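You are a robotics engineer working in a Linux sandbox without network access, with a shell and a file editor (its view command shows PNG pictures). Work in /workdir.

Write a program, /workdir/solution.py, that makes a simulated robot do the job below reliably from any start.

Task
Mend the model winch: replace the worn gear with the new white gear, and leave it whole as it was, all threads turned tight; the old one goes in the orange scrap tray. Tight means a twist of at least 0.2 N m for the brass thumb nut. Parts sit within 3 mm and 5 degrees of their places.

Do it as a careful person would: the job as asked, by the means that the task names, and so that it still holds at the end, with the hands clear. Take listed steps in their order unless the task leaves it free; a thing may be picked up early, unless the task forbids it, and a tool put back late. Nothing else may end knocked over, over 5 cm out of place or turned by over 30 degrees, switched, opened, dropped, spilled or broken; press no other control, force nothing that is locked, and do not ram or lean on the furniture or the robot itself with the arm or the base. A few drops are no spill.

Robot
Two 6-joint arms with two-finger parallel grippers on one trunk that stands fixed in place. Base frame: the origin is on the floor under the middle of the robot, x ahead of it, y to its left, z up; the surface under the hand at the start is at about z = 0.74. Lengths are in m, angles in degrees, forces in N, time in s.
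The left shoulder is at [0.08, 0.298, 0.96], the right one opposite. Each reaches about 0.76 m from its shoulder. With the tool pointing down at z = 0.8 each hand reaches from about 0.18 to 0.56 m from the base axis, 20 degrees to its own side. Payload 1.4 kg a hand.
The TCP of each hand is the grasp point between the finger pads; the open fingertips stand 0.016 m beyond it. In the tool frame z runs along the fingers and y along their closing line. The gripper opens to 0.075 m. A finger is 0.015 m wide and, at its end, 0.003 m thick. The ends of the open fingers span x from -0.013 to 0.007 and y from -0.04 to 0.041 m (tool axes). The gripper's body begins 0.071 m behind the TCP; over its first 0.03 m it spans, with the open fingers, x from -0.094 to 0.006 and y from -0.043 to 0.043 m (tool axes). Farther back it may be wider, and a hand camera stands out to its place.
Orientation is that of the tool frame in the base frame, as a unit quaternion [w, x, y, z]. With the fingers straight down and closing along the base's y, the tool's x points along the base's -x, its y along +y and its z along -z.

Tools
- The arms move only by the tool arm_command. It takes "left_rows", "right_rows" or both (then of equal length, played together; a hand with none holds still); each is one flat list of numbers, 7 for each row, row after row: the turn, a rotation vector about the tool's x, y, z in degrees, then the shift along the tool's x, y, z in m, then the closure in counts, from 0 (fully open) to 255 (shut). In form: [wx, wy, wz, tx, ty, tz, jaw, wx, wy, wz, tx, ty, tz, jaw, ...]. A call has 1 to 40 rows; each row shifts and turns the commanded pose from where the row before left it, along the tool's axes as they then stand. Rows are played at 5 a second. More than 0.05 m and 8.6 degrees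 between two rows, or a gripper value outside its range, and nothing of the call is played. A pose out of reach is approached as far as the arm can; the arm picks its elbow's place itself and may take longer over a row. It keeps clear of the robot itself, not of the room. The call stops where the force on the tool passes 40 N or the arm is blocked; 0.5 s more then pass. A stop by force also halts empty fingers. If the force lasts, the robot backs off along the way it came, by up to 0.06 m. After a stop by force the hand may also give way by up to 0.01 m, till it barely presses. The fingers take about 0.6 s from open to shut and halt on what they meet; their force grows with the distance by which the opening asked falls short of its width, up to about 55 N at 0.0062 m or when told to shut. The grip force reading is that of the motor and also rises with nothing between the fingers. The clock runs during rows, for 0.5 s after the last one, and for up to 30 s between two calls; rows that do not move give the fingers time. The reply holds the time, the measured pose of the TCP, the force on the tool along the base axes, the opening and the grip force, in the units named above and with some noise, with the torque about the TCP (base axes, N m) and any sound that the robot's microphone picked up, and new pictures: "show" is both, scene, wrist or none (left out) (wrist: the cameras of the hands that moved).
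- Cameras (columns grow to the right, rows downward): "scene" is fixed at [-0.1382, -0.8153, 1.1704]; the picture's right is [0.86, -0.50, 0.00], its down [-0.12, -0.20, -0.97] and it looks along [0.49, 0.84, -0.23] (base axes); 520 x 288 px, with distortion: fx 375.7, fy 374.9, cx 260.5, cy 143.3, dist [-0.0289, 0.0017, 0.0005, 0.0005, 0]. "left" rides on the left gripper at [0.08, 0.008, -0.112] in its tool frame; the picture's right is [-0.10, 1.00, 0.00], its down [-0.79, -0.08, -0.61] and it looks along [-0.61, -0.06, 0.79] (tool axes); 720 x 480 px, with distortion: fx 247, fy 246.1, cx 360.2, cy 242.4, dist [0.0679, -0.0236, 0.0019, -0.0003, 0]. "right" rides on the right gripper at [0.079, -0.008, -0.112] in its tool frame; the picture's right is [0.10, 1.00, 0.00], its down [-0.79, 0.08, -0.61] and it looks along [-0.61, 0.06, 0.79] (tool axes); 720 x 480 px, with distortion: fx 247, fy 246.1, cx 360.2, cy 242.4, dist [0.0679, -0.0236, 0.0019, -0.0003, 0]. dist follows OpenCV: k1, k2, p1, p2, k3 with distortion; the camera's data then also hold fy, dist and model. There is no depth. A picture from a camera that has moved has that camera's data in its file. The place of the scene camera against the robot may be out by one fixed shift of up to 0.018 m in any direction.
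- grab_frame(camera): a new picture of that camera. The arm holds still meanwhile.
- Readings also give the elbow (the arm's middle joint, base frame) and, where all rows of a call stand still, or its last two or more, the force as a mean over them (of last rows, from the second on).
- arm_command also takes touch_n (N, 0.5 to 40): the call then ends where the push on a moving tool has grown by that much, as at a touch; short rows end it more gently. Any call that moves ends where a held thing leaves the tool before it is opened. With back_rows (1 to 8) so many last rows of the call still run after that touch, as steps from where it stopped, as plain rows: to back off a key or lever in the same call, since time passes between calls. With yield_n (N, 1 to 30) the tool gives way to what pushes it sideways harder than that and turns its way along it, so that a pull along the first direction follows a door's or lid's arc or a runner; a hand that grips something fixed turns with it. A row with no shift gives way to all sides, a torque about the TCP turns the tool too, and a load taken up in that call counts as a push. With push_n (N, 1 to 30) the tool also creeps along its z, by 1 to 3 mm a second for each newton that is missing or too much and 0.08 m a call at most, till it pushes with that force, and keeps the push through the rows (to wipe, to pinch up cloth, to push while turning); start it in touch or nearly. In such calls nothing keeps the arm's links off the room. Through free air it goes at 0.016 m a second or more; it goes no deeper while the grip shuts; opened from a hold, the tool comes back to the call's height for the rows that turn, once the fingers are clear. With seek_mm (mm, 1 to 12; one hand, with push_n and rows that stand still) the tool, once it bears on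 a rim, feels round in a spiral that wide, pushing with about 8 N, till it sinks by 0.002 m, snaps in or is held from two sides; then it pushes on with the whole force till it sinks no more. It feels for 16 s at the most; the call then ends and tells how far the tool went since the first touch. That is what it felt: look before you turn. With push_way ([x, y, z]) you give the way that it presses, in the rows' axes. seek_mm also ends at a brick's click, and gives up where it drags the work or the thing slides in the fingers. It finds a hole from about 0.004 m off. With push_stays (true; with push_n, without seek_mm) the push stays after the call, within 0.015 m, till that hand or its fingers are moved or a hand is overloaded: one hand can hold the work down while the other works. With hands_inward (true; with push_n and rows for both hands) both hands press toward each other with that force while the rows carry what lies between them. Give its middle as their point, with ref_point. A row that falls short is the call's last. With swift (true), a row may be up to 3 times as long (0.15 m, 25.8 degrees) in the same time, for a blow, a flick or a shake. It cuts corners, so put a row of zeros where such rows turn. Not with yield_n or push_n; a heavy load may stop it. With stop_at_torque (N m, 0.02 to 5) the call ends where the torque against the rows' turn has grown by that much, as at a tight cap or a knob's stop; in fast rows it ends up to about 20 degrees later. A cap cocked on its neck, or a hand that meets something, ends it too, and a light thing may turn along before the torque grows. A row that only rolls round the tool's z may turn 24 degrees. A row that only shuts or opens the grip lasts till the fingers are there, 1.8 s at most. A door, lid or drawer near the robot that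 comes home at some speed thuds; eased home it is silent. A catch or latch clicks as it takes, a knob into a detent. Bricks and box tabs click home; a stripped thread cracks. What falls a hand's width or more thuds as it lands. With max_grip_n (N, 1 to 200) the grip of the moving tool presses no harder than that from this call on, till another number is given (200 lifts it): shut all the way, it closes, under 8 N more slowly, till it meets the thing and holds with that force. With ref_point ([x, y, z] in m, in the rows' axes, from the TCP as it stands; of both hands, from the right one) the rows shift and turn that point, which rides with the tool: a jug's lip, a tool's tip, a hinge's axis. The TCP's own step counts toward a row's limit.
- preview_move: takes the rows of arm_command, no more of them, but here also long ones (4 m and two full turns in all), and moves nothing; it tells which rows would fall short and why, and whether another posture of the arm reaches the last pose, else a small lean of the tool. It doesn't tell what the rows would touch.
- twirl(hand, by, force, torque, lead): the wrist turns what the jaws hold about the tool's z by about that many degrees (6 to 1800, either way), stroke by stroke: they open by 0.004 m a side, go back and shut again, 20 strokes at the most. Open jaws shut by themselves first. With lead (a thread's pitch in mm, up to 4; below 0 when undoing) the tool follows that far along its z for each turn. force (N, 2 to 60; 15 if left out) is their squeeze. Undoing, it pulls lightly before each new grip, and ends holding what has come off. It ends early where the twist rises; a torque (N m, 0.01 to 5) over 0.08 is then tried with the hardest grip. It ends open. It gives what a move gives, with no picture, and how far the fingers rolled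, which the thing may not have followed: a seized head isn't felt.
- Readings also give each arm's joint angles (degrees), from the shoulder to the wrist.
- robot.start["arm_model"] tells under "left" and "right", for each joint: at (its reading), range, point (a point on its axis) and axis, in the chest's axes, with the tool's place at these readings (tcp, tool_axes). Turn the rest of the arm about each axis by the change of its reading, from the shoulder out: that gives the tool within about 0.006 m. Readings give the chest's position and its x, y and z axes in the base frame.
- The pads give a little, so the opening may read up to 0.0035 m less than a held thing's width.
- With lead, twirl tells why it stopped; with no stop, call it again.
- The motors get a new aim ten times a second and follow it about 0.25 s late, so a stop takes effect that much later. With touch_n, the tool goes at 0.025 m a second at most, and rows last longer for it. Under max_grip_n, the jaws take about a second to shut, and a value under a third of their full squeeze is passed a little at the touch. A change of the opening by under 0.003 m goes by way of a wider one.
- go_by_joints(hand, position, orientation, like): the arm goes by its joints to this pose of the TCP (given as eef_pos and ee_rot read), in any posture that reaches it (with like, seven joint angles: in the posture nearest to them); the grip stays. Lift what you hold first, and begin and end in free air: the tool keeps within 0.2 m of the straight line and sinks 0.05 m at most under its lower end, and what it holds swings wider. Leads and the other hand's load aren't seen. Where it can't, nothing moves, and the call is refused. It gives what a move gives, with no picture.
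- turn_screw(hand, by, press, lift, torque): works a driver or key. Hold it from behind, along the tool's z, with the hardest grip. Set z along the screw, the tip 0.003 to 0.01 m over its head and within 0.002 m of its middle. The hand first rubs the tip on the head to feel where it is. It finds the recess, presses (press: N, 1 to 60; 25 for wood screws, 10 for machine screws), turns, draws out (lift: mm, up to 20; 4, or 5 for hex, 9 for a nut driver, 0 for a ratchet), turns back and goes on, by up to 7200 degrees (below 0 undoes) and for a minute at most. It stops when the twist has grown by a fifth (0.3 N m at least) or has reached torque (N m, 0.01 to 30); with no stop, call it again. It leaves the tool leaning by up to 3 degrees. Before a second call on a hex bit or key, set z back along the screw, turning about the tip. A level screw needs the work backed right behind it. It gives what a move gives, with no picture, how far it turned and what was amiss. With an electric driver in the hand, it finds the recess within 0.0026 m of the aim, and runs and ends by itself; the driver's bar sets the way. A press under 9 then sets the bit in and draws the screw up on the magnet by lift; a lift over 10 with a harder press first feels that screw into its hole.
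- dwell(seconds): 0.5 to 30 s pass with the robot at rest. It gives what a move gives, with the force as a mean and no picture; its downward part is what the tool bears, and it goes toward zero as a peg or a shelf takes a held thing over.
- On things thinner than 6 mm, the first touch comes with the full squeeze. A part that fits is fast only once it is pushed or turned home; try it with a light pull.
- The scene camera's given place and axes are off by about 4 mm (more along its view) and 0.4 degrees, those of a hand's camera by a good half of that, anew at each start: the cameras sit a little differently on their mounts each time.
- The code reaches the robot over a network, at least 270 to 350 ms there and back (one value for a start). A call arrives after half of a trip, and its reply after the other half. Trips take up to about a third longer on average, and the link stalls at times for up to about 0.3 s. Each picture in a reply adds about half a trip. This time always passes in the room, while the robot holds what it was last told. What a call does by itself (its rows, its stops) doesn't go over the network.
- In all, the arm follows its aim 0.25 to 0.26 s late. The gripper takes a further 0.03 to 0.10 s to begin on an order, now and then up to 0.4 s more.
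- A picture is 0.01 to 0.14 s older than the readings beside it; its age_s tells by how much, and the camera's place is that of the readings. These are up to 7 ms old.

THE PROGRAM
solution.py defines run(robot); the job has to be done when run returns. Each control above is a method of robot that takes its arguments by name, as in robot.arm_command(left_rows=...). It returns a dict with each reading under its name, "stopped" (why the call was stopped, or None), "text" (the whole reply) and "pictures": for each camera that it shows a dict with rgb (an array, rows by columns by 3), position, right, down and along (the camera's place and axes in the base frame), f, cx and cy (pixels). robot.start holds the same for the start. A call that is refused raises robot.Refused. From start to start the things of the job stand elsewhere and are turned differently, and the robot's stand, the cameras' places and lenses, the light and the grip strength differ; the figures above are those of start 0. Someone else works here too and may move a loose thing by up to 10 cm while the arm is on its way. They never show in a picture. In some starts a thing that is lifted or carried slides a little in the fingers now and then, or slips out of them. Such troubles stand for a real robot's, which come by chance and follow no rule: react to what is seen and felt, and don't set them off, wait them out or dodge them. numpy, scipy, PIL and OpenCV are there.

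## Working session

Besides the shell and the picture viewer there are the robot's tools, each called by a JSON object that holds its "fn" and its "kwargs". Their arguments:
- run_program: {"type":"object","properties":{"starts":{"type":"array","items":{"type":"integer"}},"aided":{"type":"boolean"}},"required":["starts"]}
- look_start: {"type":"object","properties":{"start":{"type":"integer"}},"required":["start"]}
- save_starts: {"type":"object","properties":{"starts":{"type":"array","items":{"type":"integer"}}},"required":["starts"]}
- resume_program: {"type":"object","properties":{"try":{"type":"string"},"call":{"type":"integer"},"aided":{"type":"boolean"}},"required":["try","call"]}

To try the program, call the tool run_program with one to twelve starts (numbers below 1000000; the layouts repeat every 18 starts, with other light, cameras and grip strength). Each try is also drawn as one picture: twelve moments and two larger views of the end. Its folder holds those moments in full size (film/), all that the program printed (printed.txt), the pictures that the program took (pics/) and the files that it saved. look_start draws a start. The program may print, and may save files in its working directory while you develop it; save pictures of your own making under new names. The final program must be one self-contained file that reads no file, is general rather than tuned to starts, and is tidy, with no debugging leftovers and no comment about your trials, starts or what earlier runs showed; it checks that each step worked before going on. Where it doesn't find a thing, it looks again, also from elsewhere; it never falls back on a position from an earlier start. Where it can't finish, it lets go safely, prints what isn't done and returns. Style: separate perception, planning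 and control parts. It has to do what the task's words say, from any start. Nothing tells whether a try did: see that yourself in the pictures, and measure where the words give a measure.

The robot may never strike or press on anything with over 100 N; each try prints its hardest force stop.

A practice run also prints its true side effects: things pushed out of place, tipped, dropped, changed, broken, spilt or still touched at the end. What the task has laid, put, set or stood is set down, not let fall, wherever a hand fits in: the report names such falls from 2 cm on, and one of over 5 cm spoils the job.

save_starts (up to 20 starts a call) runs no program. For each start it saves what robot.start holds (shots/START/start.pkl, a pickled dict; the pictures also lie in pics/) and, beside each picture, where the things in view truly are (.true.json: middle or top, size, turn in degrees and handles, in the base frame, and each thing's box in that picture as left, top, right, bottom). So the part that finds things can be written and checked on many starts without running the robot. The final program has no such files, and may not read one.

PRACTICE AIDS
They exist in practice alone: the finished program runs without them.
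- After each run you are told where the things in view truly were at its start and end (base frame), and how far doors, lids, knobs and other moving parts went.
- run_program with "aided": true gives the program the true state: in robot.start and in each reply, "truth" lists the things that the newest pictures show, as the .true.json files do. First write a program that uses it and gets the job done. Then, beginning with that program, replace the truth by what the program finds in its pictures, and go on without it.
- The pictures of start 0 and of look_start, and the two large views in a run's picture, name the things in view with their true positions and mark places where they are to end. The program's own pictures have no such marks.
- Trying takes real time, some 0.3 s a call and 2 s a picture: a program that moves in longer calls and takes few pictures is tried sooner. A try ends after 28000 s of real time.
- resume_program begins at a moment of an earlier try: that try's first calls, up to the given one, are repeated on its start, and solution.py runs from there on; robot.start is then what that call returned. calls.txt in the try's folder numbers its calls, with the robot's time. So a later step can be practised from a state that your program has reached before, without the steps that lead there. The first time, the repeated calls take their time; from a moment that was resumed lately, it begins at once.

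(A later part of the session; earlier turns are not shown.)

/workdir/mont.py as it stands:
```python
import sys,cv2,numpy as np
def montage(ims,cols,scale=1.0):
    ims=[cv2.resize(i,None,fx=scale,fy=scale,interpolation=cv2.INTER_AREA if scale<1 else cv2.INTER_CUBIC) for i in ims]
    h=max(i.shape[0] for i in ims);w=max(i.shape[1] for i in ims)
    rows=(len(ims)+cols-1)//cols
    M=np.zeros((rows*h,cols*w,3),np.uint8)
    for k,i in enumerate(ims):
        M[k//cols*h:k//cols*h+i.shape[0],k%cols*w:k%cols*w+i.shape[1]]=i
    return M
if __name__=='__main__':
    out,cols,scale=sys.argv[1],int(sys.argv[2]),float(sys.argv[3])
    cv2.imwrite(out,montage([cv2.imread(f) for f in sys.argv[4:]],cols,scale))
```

View /workdir/v/m1.png

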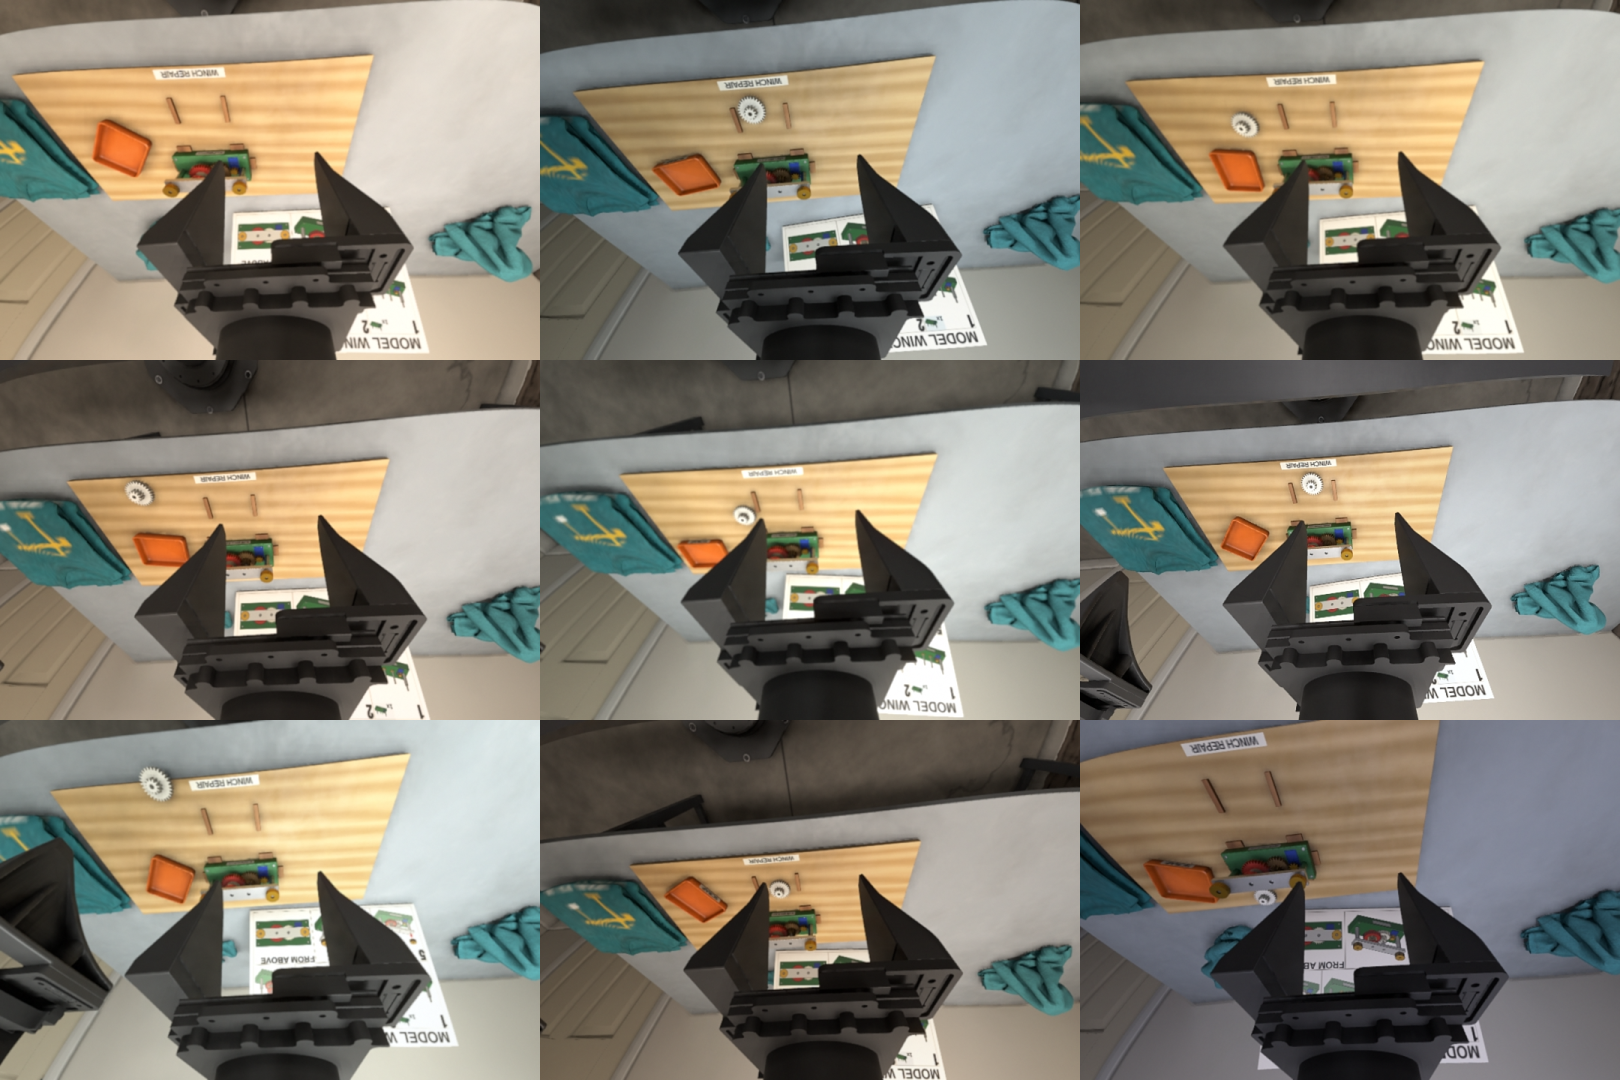

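View /workdir/v/m2.png

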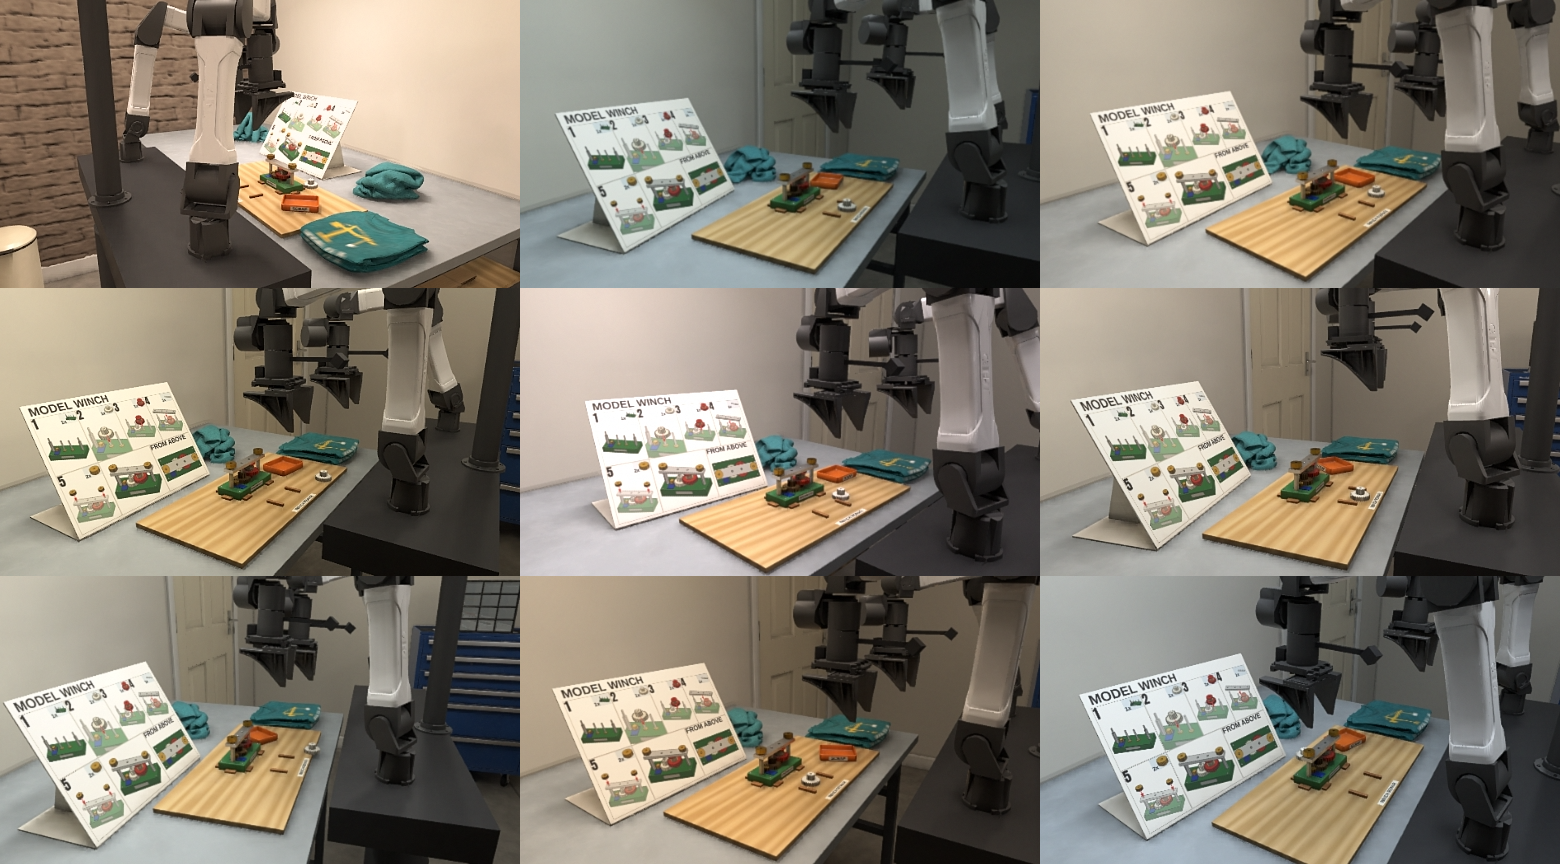

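```bash
cd /workdir; cat > lib0.py <<'E'
import numpy as np, pickle, time
from scipy.spatial.transform import Rotation as Rot
np.set_printoptions(precision=4,suppress=True,linewidth=160)
def q2R(q): return Rot.from_quat([q[1],q[2],q[3],q[0]]).as_matrix()
def R2q(R):
    x,y,z,w=Rot.from_matrix(R).as_quat(); return [float(w),float(x),float(y),float(z)]
DOWN=np.diag([-1.,1.,-1.])
def Rz(a): return Rot.from_euler('z',a,degrees=True).as_matrix()
def Ry(a): return Rot.from_euler('y',a,degrees=True).as_matrix()
def Rx(a): return Rot.from_euler('x',a,degrees=True).as_matrix()
LOG=[]
def keep(tag,r):
    d={k:v for k,v in r.items()}
    LOG.append((tag,d))
def dump():
    pickle.dump(LOG,open('log.pkl','wb'))
def rows_between(p0,R0,p1,R1,jaw,step=0.03,ang=7):
    rv=Rot.from_matrix(R0.T@R1).as_rotvec()
    n=int(max(1,np.ceil(np.linalg.norm(p1-p0)/step),np.ceil(np.degrees(np.linalg.norm(rv))/ang)))
    rows=[];R=R0
    for i in range(n):
        rows+= [*np.degrees(rv/n),*(R.T@((p1-p0)/n)),jaw]
        R=R@Rot.from_rotvec(rv/n).as_matrix()
    return [float(x) for x in rows]
E
cat lib0.py > solution.py; cat >> solution.py <<'E'
def run(robot):
    r=robot.start; keep('start',r)
    print(r.get('truth'))
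    p=np.array(r['left_eef_pos']);R=q2R(r['left_ee_rot'])
    def go(p1,R1,tag,jaw=0):
        nonlocal p,R
        p1=np.array(p1,float)
        rows=rows_between(p,R,p1,R1,jaw)
        r=robot.arm_command(left_rows=rows)
        p,R=p1,R1
        print(tag,'cmd',p1,'got',np.array(r['left_eef_pos'])-p1,np.degrees(Rot.from_matrix(q2R(r['left_ee_rot'])@R1.T).as_rotvec()),r['stopped'],r['left_ft_force'],r['left_joint angles'],r['time_s'])
        r=robot.arm_command(left_rows=[0,0,0,0,0,0,jaw],show='wrist')
        print('   still got',np.array(r['left_eef_pos'])-p1,r['time_s'])
        keep(tag,r)
        return r
    r=go([0.48,0.135,0.93],DOWN,'a')
    print(r['text'])
    go([0.48,0.135,0.88],DOWN,'b')
    go([0.52,0.135,0.87],DOWN,'c')
    go([0.55,0.135,0.87],Ry(25)@DOWN,'d')
    go([0.48,0.135,0.90],DOWN,'e')
    go([0.48,0.135,0.88],Rz(-60)@DOWN,'f')
    go([0.48,0.135,0.88],Rz(-90)@DOWN,'g')
    go([0.48,0.135,0.88],Rz(60)@DOWN,'h')
    go([0.48,0.135,0.95],DOWN,'i')
    go([0.55,0.35,1.0],Ry(-20)@DOWN,'j')
    go([0.58,0.28,0.98],Ry(-20)@DOWN,'k')
    go([0.58,0.42,0.98],Ry(-20)@DOWN,'l')
    dump()
E
```

```text
(no output)
```

{"fn": "run_program", "kwargs": {"starts": [0], "aided": true}}

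```text
start 0: the program ran to its end; ended at 40 s after 24 calls; force stops 0; side effects: none; picture: runs/002_start0/film.png
truly, at the start (base frame, m): white gear middle [0.557, 0.08, 0.765], turned 84.0 degrees; winch drum middle [0.48, 0.118, 0.798], turned -90.0 degrees; bearing bar middle [0.48, 0.135, 0.823], turned -90.0 degrees; brass thumb nut middle [0.48, 0.197, 0.834], turned -90.0 degrees; brass thumb nut middle [0.48, 0.073, 0.834], turned -90.0 degrees; worn gear middle [0.48, 0.151, 0.789], turned -90.0 degrees; orange scrap tray top [0.435, -0.034, 0.757], turned -39.0 degrees; winch repair board middle [0.44, 0.135, 0.75], turned -90.0 degrees; winch housing middle [0.48, 0.135, 0.796], turned -90.0 degrees; orange scrap tray middle [0.435, -0.034, 0.763], turned -39.0 degrees; folded club t-shirt middle [0.44, -0.263, 0.771], turned -89.0 degrees; folded club t-shirt middle [0.448, -0.258, 0.75], turned -91.0 degrees; winch leaflet middle [0.744, 0.353, 0.873], turned -89.0 degrees
truly, at the end (base frame, m): white gear middle [0.557, 0.08, 0.765], turned 84.0 degrees; winch drum middle [0.48, 0.118, 0.798], turned -90.0 degrees; bearing bar middle [0.48, 0.135, 0.823], turned -90.0 degrees; brass thumb nut middle [0.48, 0.197, 0.834], turned -90.0 degrees; brass thumb nut middle [0.48, 0.073, 0.834], turned -90.0 degrees; worn gear middle [0.48, 0.151, 0.789], turned -90.0 degrees; orange scrap tray top [0.435, -0.034, 0.757], turned -39.0 degrees; orange scrap tray middle [0.435, -0.034, 0.763], turned -39.0 degrees; winch leaflet middle [0.744, 0.353, 0.873], turned -89.0 degrees; folded club t-shirt middle [0.44, -0.263, 0.771], turned -89.0 degrees; winch housing middle [0.48, 0.135, 0.796], turned -90.0 degrees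; winch repair board middle [0.44, 0.135, 0.75], turned -90.0 degrees; folded club t-shirt middle [0.448, -0.258, 0.75], turned -91.0 degrees
01, 0.0, 0.0]
right_finger_gap: 0.075
right_grip_force: 0.1
right_joint angles: [42.8, 15.2, 0.0, 79.3, 86.6, 90.4, 42.7]
right_elbow: [0.1268, -0.2395, 1.2155]
left joints allow a turn about the tool's z of: [140.0, -100.0]
chest position: [-0.0001, 0.0001, 0.96]
chest axes: [[1.0, 0.0, 0.0], [0.0, 1.0, 0.0], [0.0, 0.0, 1.0]]
b cmd [0.48  0.135 0.88 ] got [-0.0124  0.0112 -0.0001] [-0.1146  0.     -0.2292] None [4.8, -1.7, 1.1] [18.8, 50.8, 0.0, 54.3, 74.7, 89.9, 18.6] 4.5
   still got [-0.0125  0.0117 -0.0006] 5.6
c cmd [0.52  0.135 0.87 ] got [-0.0191  0.0109  0.002 ] [0.1146 0.6875 0.1146] None [-1.5, 0.9, 0.7] [17.6, 68.7, 0.0, 22.4, 89.7, 89.9, 17.7] 7.1
   still got [-0.0194  0.0105 -0.0092] 8.2
d cmd [0.55  0.135 0.87 ] got [-0.0482  0.0113  0.0004] [ -0.0628 -24.7708   0.2505] None [-4.4, 1.3, -0.8] [17.5, 66.4, 0.0, 27.1, 86.7, 89.9, 17.7] 9.4
   still got [-0.0464  0.0107  0.0021] 10.4
e cmd [0.48  0.135 0.9  ] got [-0.0483  0.011  -0.0271] [ -0.6937 -26.0147   0.2312] None [0.8, -0.1, -0.4] [24.2, 19.6, 0.0, 107.3, 28.8, 99.8, 22.3] 12.2
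   still got [-0.0548  0.0139 -0.0321] 13.3
f cmd [0.48  0.135 0.88 ] got [-0.042   0.0114 -0.0238] [ -0.5431 -25.4331   0.5018] None [0.4, 0.1, 0.7] [30.2, 23.7, 0.0, 107.7, 26.1, 102.1, -31.7] 16.2
   still got [-0.0421  0.0114 -0.0239] 17.2
g cmd [0.48  0.135 0.88 ] got [-0.0437  0.0121 -0.0284] [  0.0817 -24.7498   0.4084] None [0.3, -0.4, 0.5] [32.7, 22.9, 0.0, 112.2, 23.7, 103.3, -59.3] 19.2
   still got [-0.0447  0.013  -0.0282] 20.2
h cmd [0.48  0.135 0.88 ] got [-0.0433  0.0108 -0.0279] [  0.1119 -25.142   -0.1439] None [2.3, -1.5, 0.2] [19.7, 18.0, 0.0, 117.1, 21.1, 98.3, 77.8] 25.5
   still got [-0.0435  0.0105 -0.0283] 26.6
i cmd [0.48  0.135 0.95 ] got [-0.0738  0.0127 -0.0352] [ -0.2311 -24.9581   0.1155] None [1.0, 0.2, 0.0] [25.6, 12.7, 0.0, 106.1, 38.4, 100.4, 23.7] 29.4
   still got [-0.0737  0.0128 -0.0346] 30.4
j cmd [0.55 0.35 1.  ] got [-0.1017  0.0117 -0.0081] [ -0.2675 -25.134    0.1873] None [0.6, -0.1, 0.6] [-11.7, -3.1, 0.0, 113.7, 24.9, 81.6, -8.0] 33.1
   still got [-0.1017  0.0117 -0.0082] 34.1
k cmd [0.58 0.28 0.98] got [-0.0976  0.0112  0.0061] [ -0.4348 -24.6666  -0.1939] None [-1.0, -0.3, -1.2] [1.3, 3.2, 0.0, 108.7, 23.3, 90.5, 1.0] 35.7
   still got [-0.0977  0.0112  0.0062] 36.8
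l cmd [0.58 0.42 0.98] got [-0.0965  0.0096  0.0074] [ -0.1539 -25.178    0.2075] None [-1.1, -1.8, -0.3] [-21.1, 8.6, 0.0, 102.3, 25.8, 75.2, -14.9] 38.7
   still got [-0.0965  0.0095  0.0075] 39.8
```

```bash
cd /workdir; ls -R runs/002_start0 | head -70; head -c 5000 runs/002_start0/printed.txt | tail -c 2600; cat runs/002_start0/calls.txt | cut -c1-200 | head
```

```text
runs/002_start0:
calls.txt
film
film.png
log.pkl
pics
printed.txt
solution.py

runs/002_start0/film:
00_0s.png
01_6s.png
02_6s.png
03_12s.png
04_19s.png
05_19s.png
06_26s.png
07_26s.png
08_33s.png
09_39s.png
10_39s.png
11_40s.png

runs/002_start0/pics:
000_left.json
000_left.png
000_right.json
000_right.png
000_scene.json
000_scene.png
002_left.json
002_left.png
004_left.json
004_left.png
007_left.json
007_left.png
009_left.json
009_left.png
012_left.json
012_left.png
014_left.json
014_left.png
017_left.json
017_left.png
020_left.json
020_left.png
022_left.json
022_left.png
025_left.json
025_left.png
027_left.json
027_left.png
030_left.json
030_left.png
0742, 1.0153]
right_ee_rot: [-0.005, -0.001, 1.0, -0.01]
right_ft_force: [-0.1, 0.6, 0.0]
right_mean force: [-0.07, 0.08, 0.05]
right_ft_torque: [0.01, 0.0, 0.0]
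right_finger_gap: 0.075
right_grip_force: 0.1
right_joint angles: [42.8, 15.2, 0.0, 79.3, 86.6, 90.4, 42.7]
right_elbow: [0.1268, -0.2395, 1.2155]
left joints allow a turn about the tool's z of: [140.0, -100.0]
chest position: [-0.0001, 0.0001, 0.96]
chest axes: [[1.0, 0.0, 0.0], [0.0, 1.0, 0.0], [0.0, 0.0, 1.0]]
b cmd [0.48  0.135 0.88 ] got [-0.0124  0.0112 -0.0001] [-0.1146  0.     -0.2292] None [4.8, -1.7, 1.1] [18.8, 50.8, 0.0, 54.3, 74.7, 89.9, 18.6] 4.5
   still got [-0.0125  0.0117 -0.0006] 5.6
c cmd [0.52  0.135 0.87 ] got [-0.0191  0.0109  0.002 ] [0.1146 0.6875 0.1146] None [-1.5, 0.9, 0.7] [17.6, 68.7, 0.0, 22.4, 89.7, 89.9, 17.7] 7.1
   still got [-0.0194  0.0105 -0.0092] 8.2
d cmd [0.55  0.135 0.87 ] got [-0.0482  0.0113  0.0004] [ -0.0628 -24.7708   0.2505] None [-4.4, 1.3, -0.8] [17.5, 66.4, 0.0, 27.1, 86.7, 89.9, 17.7] 9.4
   still got [-0.0464  0.0107  0.0021] 10.4
e cmd [0.48  0.135 0.9  ] got [-0.0483  0.011  -0.0271] [ -0.6937 -26.0147   0.2312] None [0.8, -0.1, -0.4] [24.2, 19.6, 0.0, 107.3, 28.8, 99.8, 22.3] 12.2
   still got [-0.0548  0.0139 -0.0321] 13.3
f cmd [0.48  0.135 0.88 ] got [-0.042   0.0114 -0.0238] [ -0.5431 -25.4331   0.5018] None [0.4, 0.1, 0.7] [30.2, 23.7, 0.0, 107.7, 26.1, 102.1, -31.7] 16.2
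   still got [-0.0421  0.0114 -0.0239] 17.2
g cmd [0.48  0.135 0.88 ] got [-0.0437  0.0121 -0.0284] [  0.0817 -24.7498   0.4084] None [0.3, -0.4, 0.5] [32.7, 22.9, 0.0, 112.2, 23.7, 103.3, -59.3] 19.2
   still got [-0.0447  0.013  -0.0282] 20.2
h cmd [0.48  0.135 0.88 ] got [-0.0433  0.0108 -0.0279] [  0.1119 -25.142   -0.1439] None [2.3, -1.5, 0.2] [19.7, 18.0, 0.0, 117.1, 21.1, 98.3, 77.8] 25.5
   still got [-0.0435  0.0105 -0.0283] 26.6
i cmd [0.48  0.135 0.95 ] got [-0.0738  0.0127 -0.0352] [ -0.2311 -24.9581   0.1155] None [1.0, 0.2, 0.0] [25.6, 12.7, 0.0, 106.1, 38.4, 100.4, 23.7] 29.4
   still got [-0.0737  0.0128 -0.0346] 30.4
j cmd [0.55 0.35 1.  ] got [-0.1017  0.0117 -0.0081] [ -0.2675 -25.134    0.1873] None [0.6, -0.1, 0.6] [-11.7, -3.1, 0.0, 113.7, 24.9, 81.6, -8.0] 33.1
   still got [-0.1017  0.0117 -0.0082] 34.1
k cmd [0.58 0.28 0.98] got [-0.0976  0.0112  0.0061] [ -0.4348 -24.6666  -0.1939] None [-1.0, -0.3, -1.2] [1.3, 3.2, 0.0, 108.7, 23.3, 90.5, 1.0] 35.7
   still got [-0.0977  0.0112  0.0062] 36.8
l cmd [0.58 0.42 0.98] got [-0.0965  0.0096  0.0074] [ -0.1539 -25.178    0.2075] None [-1.1, -1.8, -0.3] [-21.1, 8.6, 0.0, 102.3, 25.8, 75.2, -14.9] 31 2.1 s arm_command
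2 3.2 s arm_command
3 4.5 s arm_command
4 5.6 s arm_command
5 7.1 s arm_command
6 8.2 s arm_command
7 9.4 s arm_command
8 10.4 s arm_command
9 12.2 s arm_command
10 13.3 s arm_command
```

View /workdir/runs/002_start0/film.png

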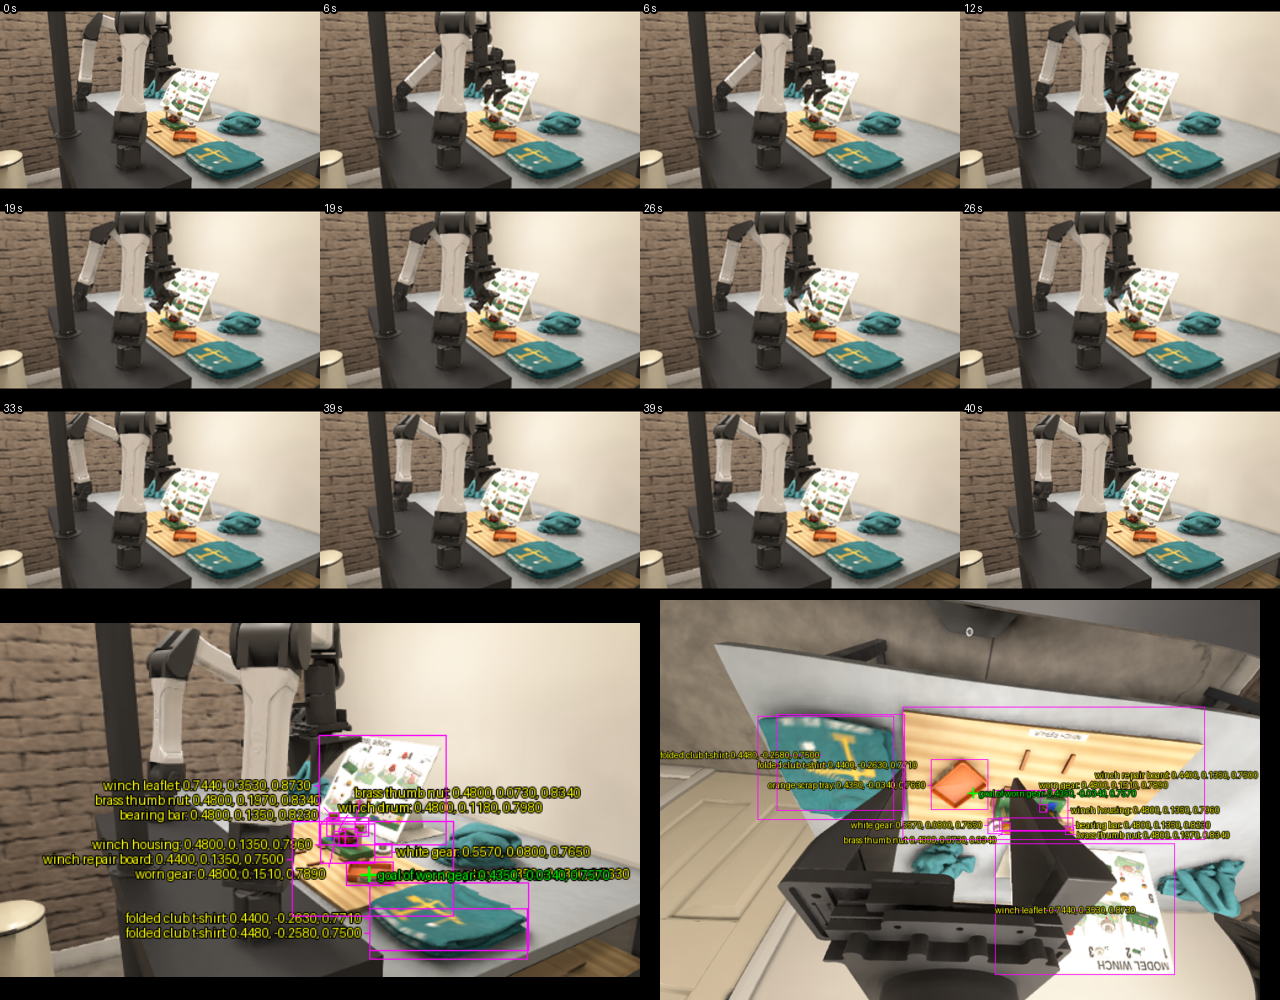

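```bash
cd /workdir; cat > crop.py <<'E'
import sys,cv2
out=sys.argv[1];x0,y0,x1,y1=map(int,sys.argv[2:6]);s=float(sys.argv[6]);cols=int(sys.argv[7])
from mont import montage
cv2.imwrite(out,montage([cv2.imread(f)[y0:y1,x0:x1][::-1,::-1] for f in sys.argv[8:]],cols,s))
E
P=runs/002_start0/pics; python3 mont.py v/m1.png 2 1 $P/{002,004,007,012,014,017}_left.png; python3 crop.py v/m2.png 0 0 720 480 1.2 2 $P/{022,025,027,030}_left.png; grep -A22 -m1 "^a cmd" runs/002_start0/printed.txt
```

```text
a cmd [0.48  0.135 0.93 ] got [-0.0104  0.0109  0.0065] [-0.4584 -0.6875 -0.2292] None [0.7, 0.2, 0.3] [18.7, 52.8, 0.0, 37.7, 88.7, 89.8, 18.5] 2.1
   still got [-0.0104  0.011   0.0065] 3.2
time_s: 3.2
left_eef_pos: [0.4696, 0.146, 0.9365]
left_ee_rot: [0.006, 0.002, 1.0, -0.004]
left_ft_force: [1.7, -0.6, 0.0]
left_mean force: [1.3, -0.41, 1.19]
left_ft_torque: [-0.02, 0.02, -0.02]
left_finger_gap: 0.0751
left_grip_force: 0.0
left_joint angles: [18.7, 52.8, 0.0, 37.8, 88.6, 89.8, 18.5]
left_elbow: [0.2794, 0.2272, 1.1215]
right_eef_pos: [0.2616, -0.0742, 1.0153]
right_ee_rot: [-0.005, -0.001, 1.0, -0.01]
right_ft_force: [-0.1, 0.6, 0.0]
right_mean force: [-0.07, 0.08, 0.05]
right_ft_torque: [0.01, 0.0, 0.0]
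right_finger_gap: 0.075
right_grip_force: 0.1
right_joint angles: [42.8, 15.2, 0.0, 79.3, 86.6, 90.4, 42.7]
right_elbow: [0.1268, -0.2395, 1.2155]
left joints allow a turn about the tool's z of: [140.0, -100.0]
chest position: [-0.0001, 0.0001, 0.96]
```

View /workdir/v/m1.png

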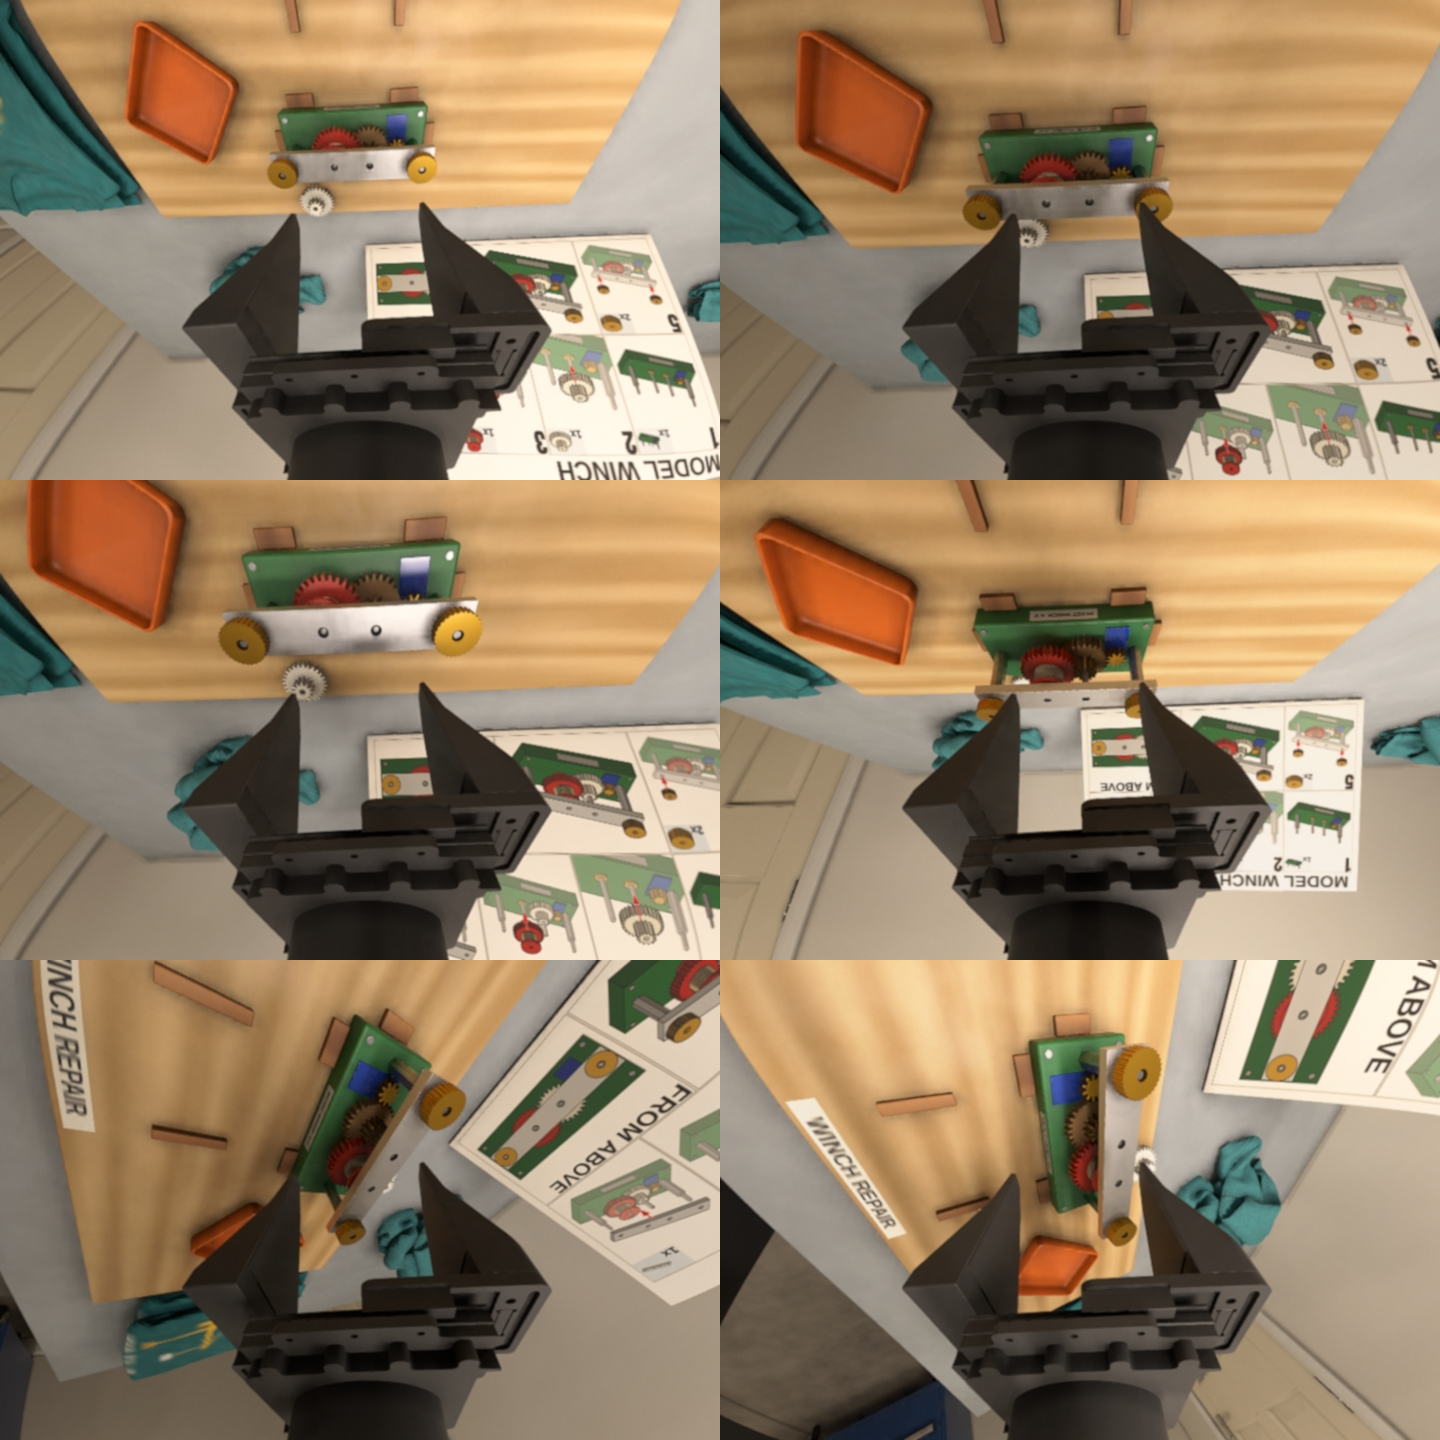

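View /workdir/v/m2.png

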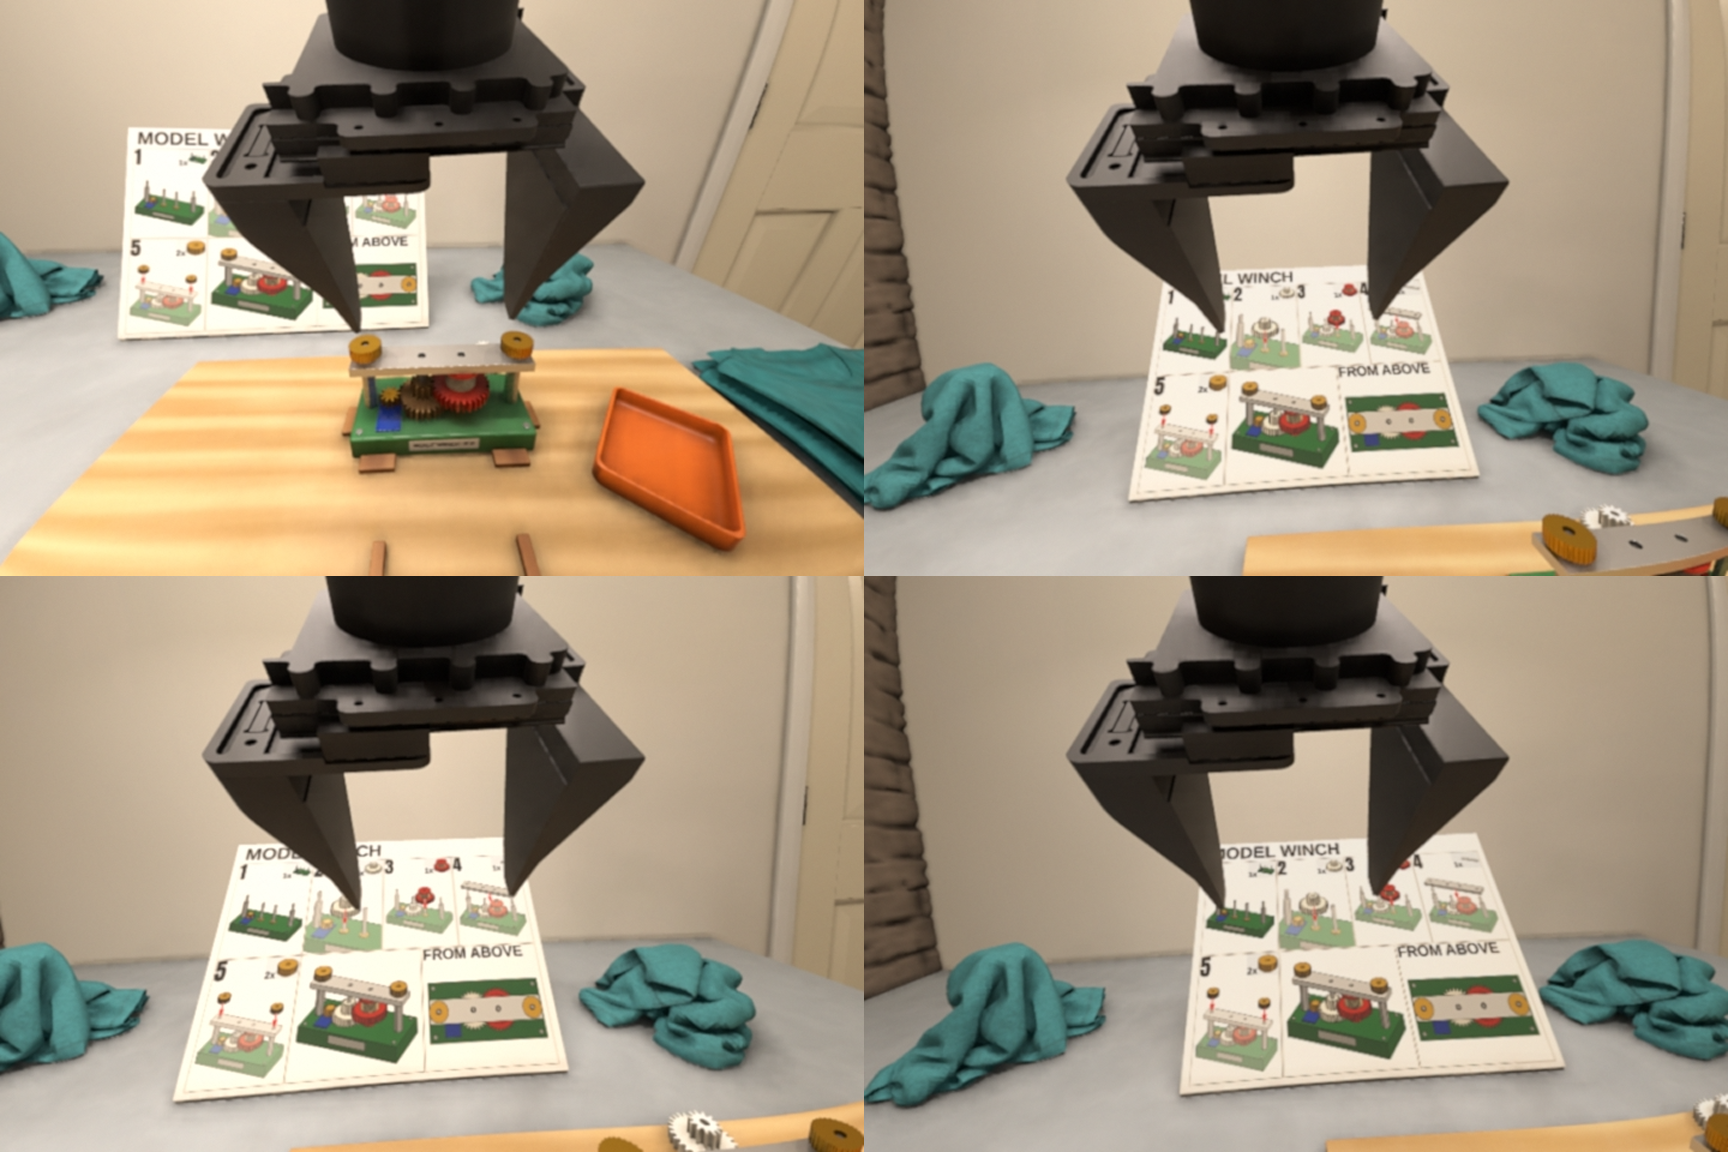

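```bash
cd /workdir; cat >> lib0.py <<'E'
class Kin:
    IDX=[0,1,3,4,5,6]
    def __init__(s,m,chest=(0,0,0.96)):
        s.at=np.radians(np.array(m['at'])[s.IDX]); s.rng=np.radians(np.array(m['range'])[s.IDX])
        s.pt=np.array(m['point'])[s.IDX]+chest; ax=np.array(m['axis'])[s.IDX]; s.ax=ax/np.linalg.norm(ax,axis=1)[:,None]
        s.tcp=np.array(m['tcp'])+chest; s.R=Rot.from_matrix(np.array(m['tool_axes']).T).as_matrix()
    def fk(s,q,jac=False):
        R=np.eye(3);t=np.zeros(3);A=[];P=[]
        for i in range(6):
            A.append(R@s.ax[i]);P.append(R@s.pt[i]+t)
            Ri=Rot.from_rotvec(s.ax[i]*(q[i]-s.at[i])).as_matrix()
            t=t+R@(s.pt[i]-Ri@s.pt[i]);R=R@Ri
        p=R@s.tcp+t
        if not jac: return p,R@s.R
        A=np.array(A);P=np.array(P)
        return p,R@s.R,np.vstack([np.cross(A,p-P).T,A.T])
    def ik(s,p,R,q):
        q=np.array(q,float)
        for i in range(60):
            p0,R0,J=s.fk(q,True)
            e=np.r_[p-p0,Rot.from_matrix(R@R0.T).as_rotvec()]
            if np.abs(e).max()<1e-7:break
            dq=np.linalg.solve(J.T@J+1e-6*np.eye(6),J.T@e)
            q+=dq*min(1,0.3/np.abs(dq).max())
        return q
E
cat lib0.py > solution.py; cat >> solution.py <<'E'
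def run(robot):
    r=robot.start; keep('start',r)
    p=np.array(r['left_eef_pos']);R=q2R(r['left_ee_rot'])
    def go(p1,R1,tag,jaw=0,**k):
        nonlocal p,R
        p1=np.array(p1,float)
        rows=rows_between(p,R,p1,R1,jaw)
        r=robot.arm_command(left_rows=rows,**k)
        p,R=p1,R1
        r['cmd']=(p1,R1)
        keep(tag,r)
        return r
    print(robot.preview_move(left_rows=[0,0,0,0,0,0.01,0])['text'])
    print(robot.preview_move(left_rows=[0,0,0,-0.3,0,0.01,0])['text'])
    c=np.array([0.42,0.2,0.88])
    go(c,DOWN,'a')
    for ax in range(3):
        d=np.zeros(3);d[ax]=0.002
        for sg,n in ((1,10),(-1,20),(1,10)):
            for i in range(n): go(p+sg*d,R,'ax%d'%ax)
    r=robot.dwell(seconds=3); keep('dwell',r); print(r['text'])
    r=robot.go_by_joints(hand='left',position=[0.40,0.25,0.9],orientation=R2q(DOWN)); print(r['text'])
    r=robot.go_by_joints(hand='left',position=[0.40,0.245,0.9],orientation=R2q(DOWN)); print(r['text'][:300])
    r=robot.arm_command(left_rows=[0]*7); print(r['text'][:300])
    dump()
E
```

```text
(no output)
```

{"fn": "run_program", "kwargs": {"starts": [0]}}

```text
start 0: the program ran to its end; ended at 134 s after 127 calls; force stops 0; side effects: none; picture: runs/003_start0/film.png
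truly, at the start (base frame, m): white gear middle [0.557, 0.08, 0.765], turned 84.0 degrees; winch drum middle [0.48, 0.118, 0.798], turned -90.0 degrees; bearing bar middle [0.48, 0.135, 0.823], turned -90.0 degrees; brass thumb nut middle [0.48, 0.197, 0.834], turned -90.0 degrees; brass thumb nut middle [0.48, 0.073, 0.834], turned -90.0 degrees; worn gear middle [0.48, 0.151, 0.789], turned -90.0 degrees; orange scrap tray top [0.435, -0.034, 0.757], turned -39.0 degrees; winch repair board middle [0.44, 0.135, 0.75], turned -90.0 degrees; winch housing middle [0.48, 0.135, 0.796], turned -90.0 degrees; orange scrap tray middle [0.435, -0.034, 0.763], turned -39.0 degrees; folded club t-shirt middle [0.44, -0.263, 0.771], turned -89.0 degrees; folded club t-shirt middle [0.448, -0.258, 0.75], turned -91.0 degrees; winch leaflet middle [0.744, 0.353, 0.873], turned -89.0 degrees
truly, at the end (base frame, m): white gear middle [0.557, 0.08, 0.765], turned 84.0 degrees; winch drum middle [0.48, 0.118, 0.798], turned -90.0 degrees; bearing bar middle [0.48, 0.135, 0.823], turned -90.0 degrees; brass thumb nut middle [0.48, 0.197, 0.834], turned -90.0 degrees; brass thumb nut middle [0.48, 0.073, 0.834], turned -90.0 degrees; worn gear middle [0.48, 0.151, 0.789], turned -90.0 degrees; orange scrap tray top [0.435, -0.034, 0.757], turned -39.0 degrees; winch housing middle [0.48, 0.135, 0.796], turned -90.0 degrees; winch repair board middle [0.44, 0.135, 0.75], turned -90.0 degrees; orange scrap tray middle [0.435, -0.034, 0.763], turned -39.0 degrees; winch leaflet middle [0.744, 0.353, 0.873], turned -89.0 degrees; folded club t-shirt middle [0.44, -0.263, 0.771], turned -89.0 degrees; folded club t-shirt middle [0.448, -0.258, 0.75], turned -91.0 degrees
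every row is in reach
left hand would fall short: row 1 (row 1: joint 4 at its end (1 is at the shoulder); short by 0.193 m and 0.0 degrees; no clear posture reaches the last pose from here)
time_s: 130.8
left_eef_pos: [0.4185, 0.1996, 0.8765]
left_ee_rot: [-0.004, 0.0, 1.0, 0.0]
left_ft_force: [0.0, 0.5, -1.4]
left_mean force: [-0.22, 0.04, -0.34]
left_ft_torque: [-0.02, -0.01, 0.0]
left_finger_gap: 0.0751
left_grip_force: 0.1
left_joint angles: [14.0, 34.9, 0.0, 82.6, 62.9, 89.9, 14.0]
left_elbow: [0.2267, 0.2597, 1.1761]
right_eef_pos: [0.2617, -0.0741, 1.0153]
right_ee_rot: [-0.005, -0.001, 1.0, -0.009]
right_ft_force: [0.3, 0.3, 0.0]
right_mean force: [-0.02, -0.06, 0.1]
right_ft_torque: [0.02, 0.0, 0.01]
right_finger_gap: 0.075
right_grip_force: 0.1
right_joint angles: [42.8, 15.2, 0.0, 79.3, 86.6, 90.4, 42.7]
right_elbow: [0.1268, -0.2395, 1.2155]
chest position: [-0.0001, 0.0001, 0.96]
chest axes: [[1.0, 0.0, 0.0], [0.0, 1.0, 0.0], [0.0, 0.0, 1.0]]
time_s: 132.1
left_eef_pos: [0.4025, 0.2495, 0.8982]
left_ee_rot: [0.003, -0.001, 1.0, 0.0]
left_ft_force: [3.7, -0.8, 0.7]
left_ft_torque: [0.02, 0.01, 0.04]
left_finger_gap: 0.0751
left_grip_force: 0.0
left_joint angles: [7.4, 27.7, 0.0, 88.7, 63.4, 90.0, 7.6]
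left_elbow: [0.1999, 0.2819, 1.1932]
right_eef_pos: [0.2614, -0.0738, 1.0153]
right_ee_rot: [-0.005, -0.002, 1.0, -0.01]
right_ft_force: [-1.1, -0.2, 0.1]
right_ft_torque: [0.02, -0.03, 0.03]
right_finger_gap: 0.075
right_grip_force: 0.1
right_joint angles: [42.9, 15.3, 0.0, 79.3, 86.6, 90.4, 42.7]
right_elbow: [0.1268, -0.2395, 1.2155]
chest position: [-0.0001, 0.0001, 0.96]
chest axes: [[1.0, 0.0, 0.0], [0.0, 1.0, 0.0], [0.0, 0.0, 1.0]]
time_s: 133.1
left_eef_pos: [0.4011, 0.2461, 0.8979]
left_ee_rot: [0.0, 0.001, 1.0, 0.0]
left_ft_force: [-1.6, 0.9, -0.6]
left_ft_torque: [0.02, 0.02, -0.02]
left_finger_gap: 0.0751
left_grip_force: 0.1
left_joint angles: [8.0, 27.7, 0.0, 88.7, 63.5, 90.0, 7.9]
left_elbow: [0.2009, 0.2796, 1.1949]
r
time_s: 134.1
left_eef_pos: [0.4011, 0.2462, 0.898]
left_ee_rot: [0.0, 0.001, 1.0, 0.0]
left_ft_force: [0.5, -0.4, 0.1]
left_mean force: [0.11, 0.1, -0.04]
left_ft_torque: [0.03, -0.01, 0.02]
left_finger_gap: 0.0751
left_grip_force: 0.1
left_joint angles: [8.0, 27.7, 0.0, 88.8, 63.5, 90.0, 7.9]
left
```

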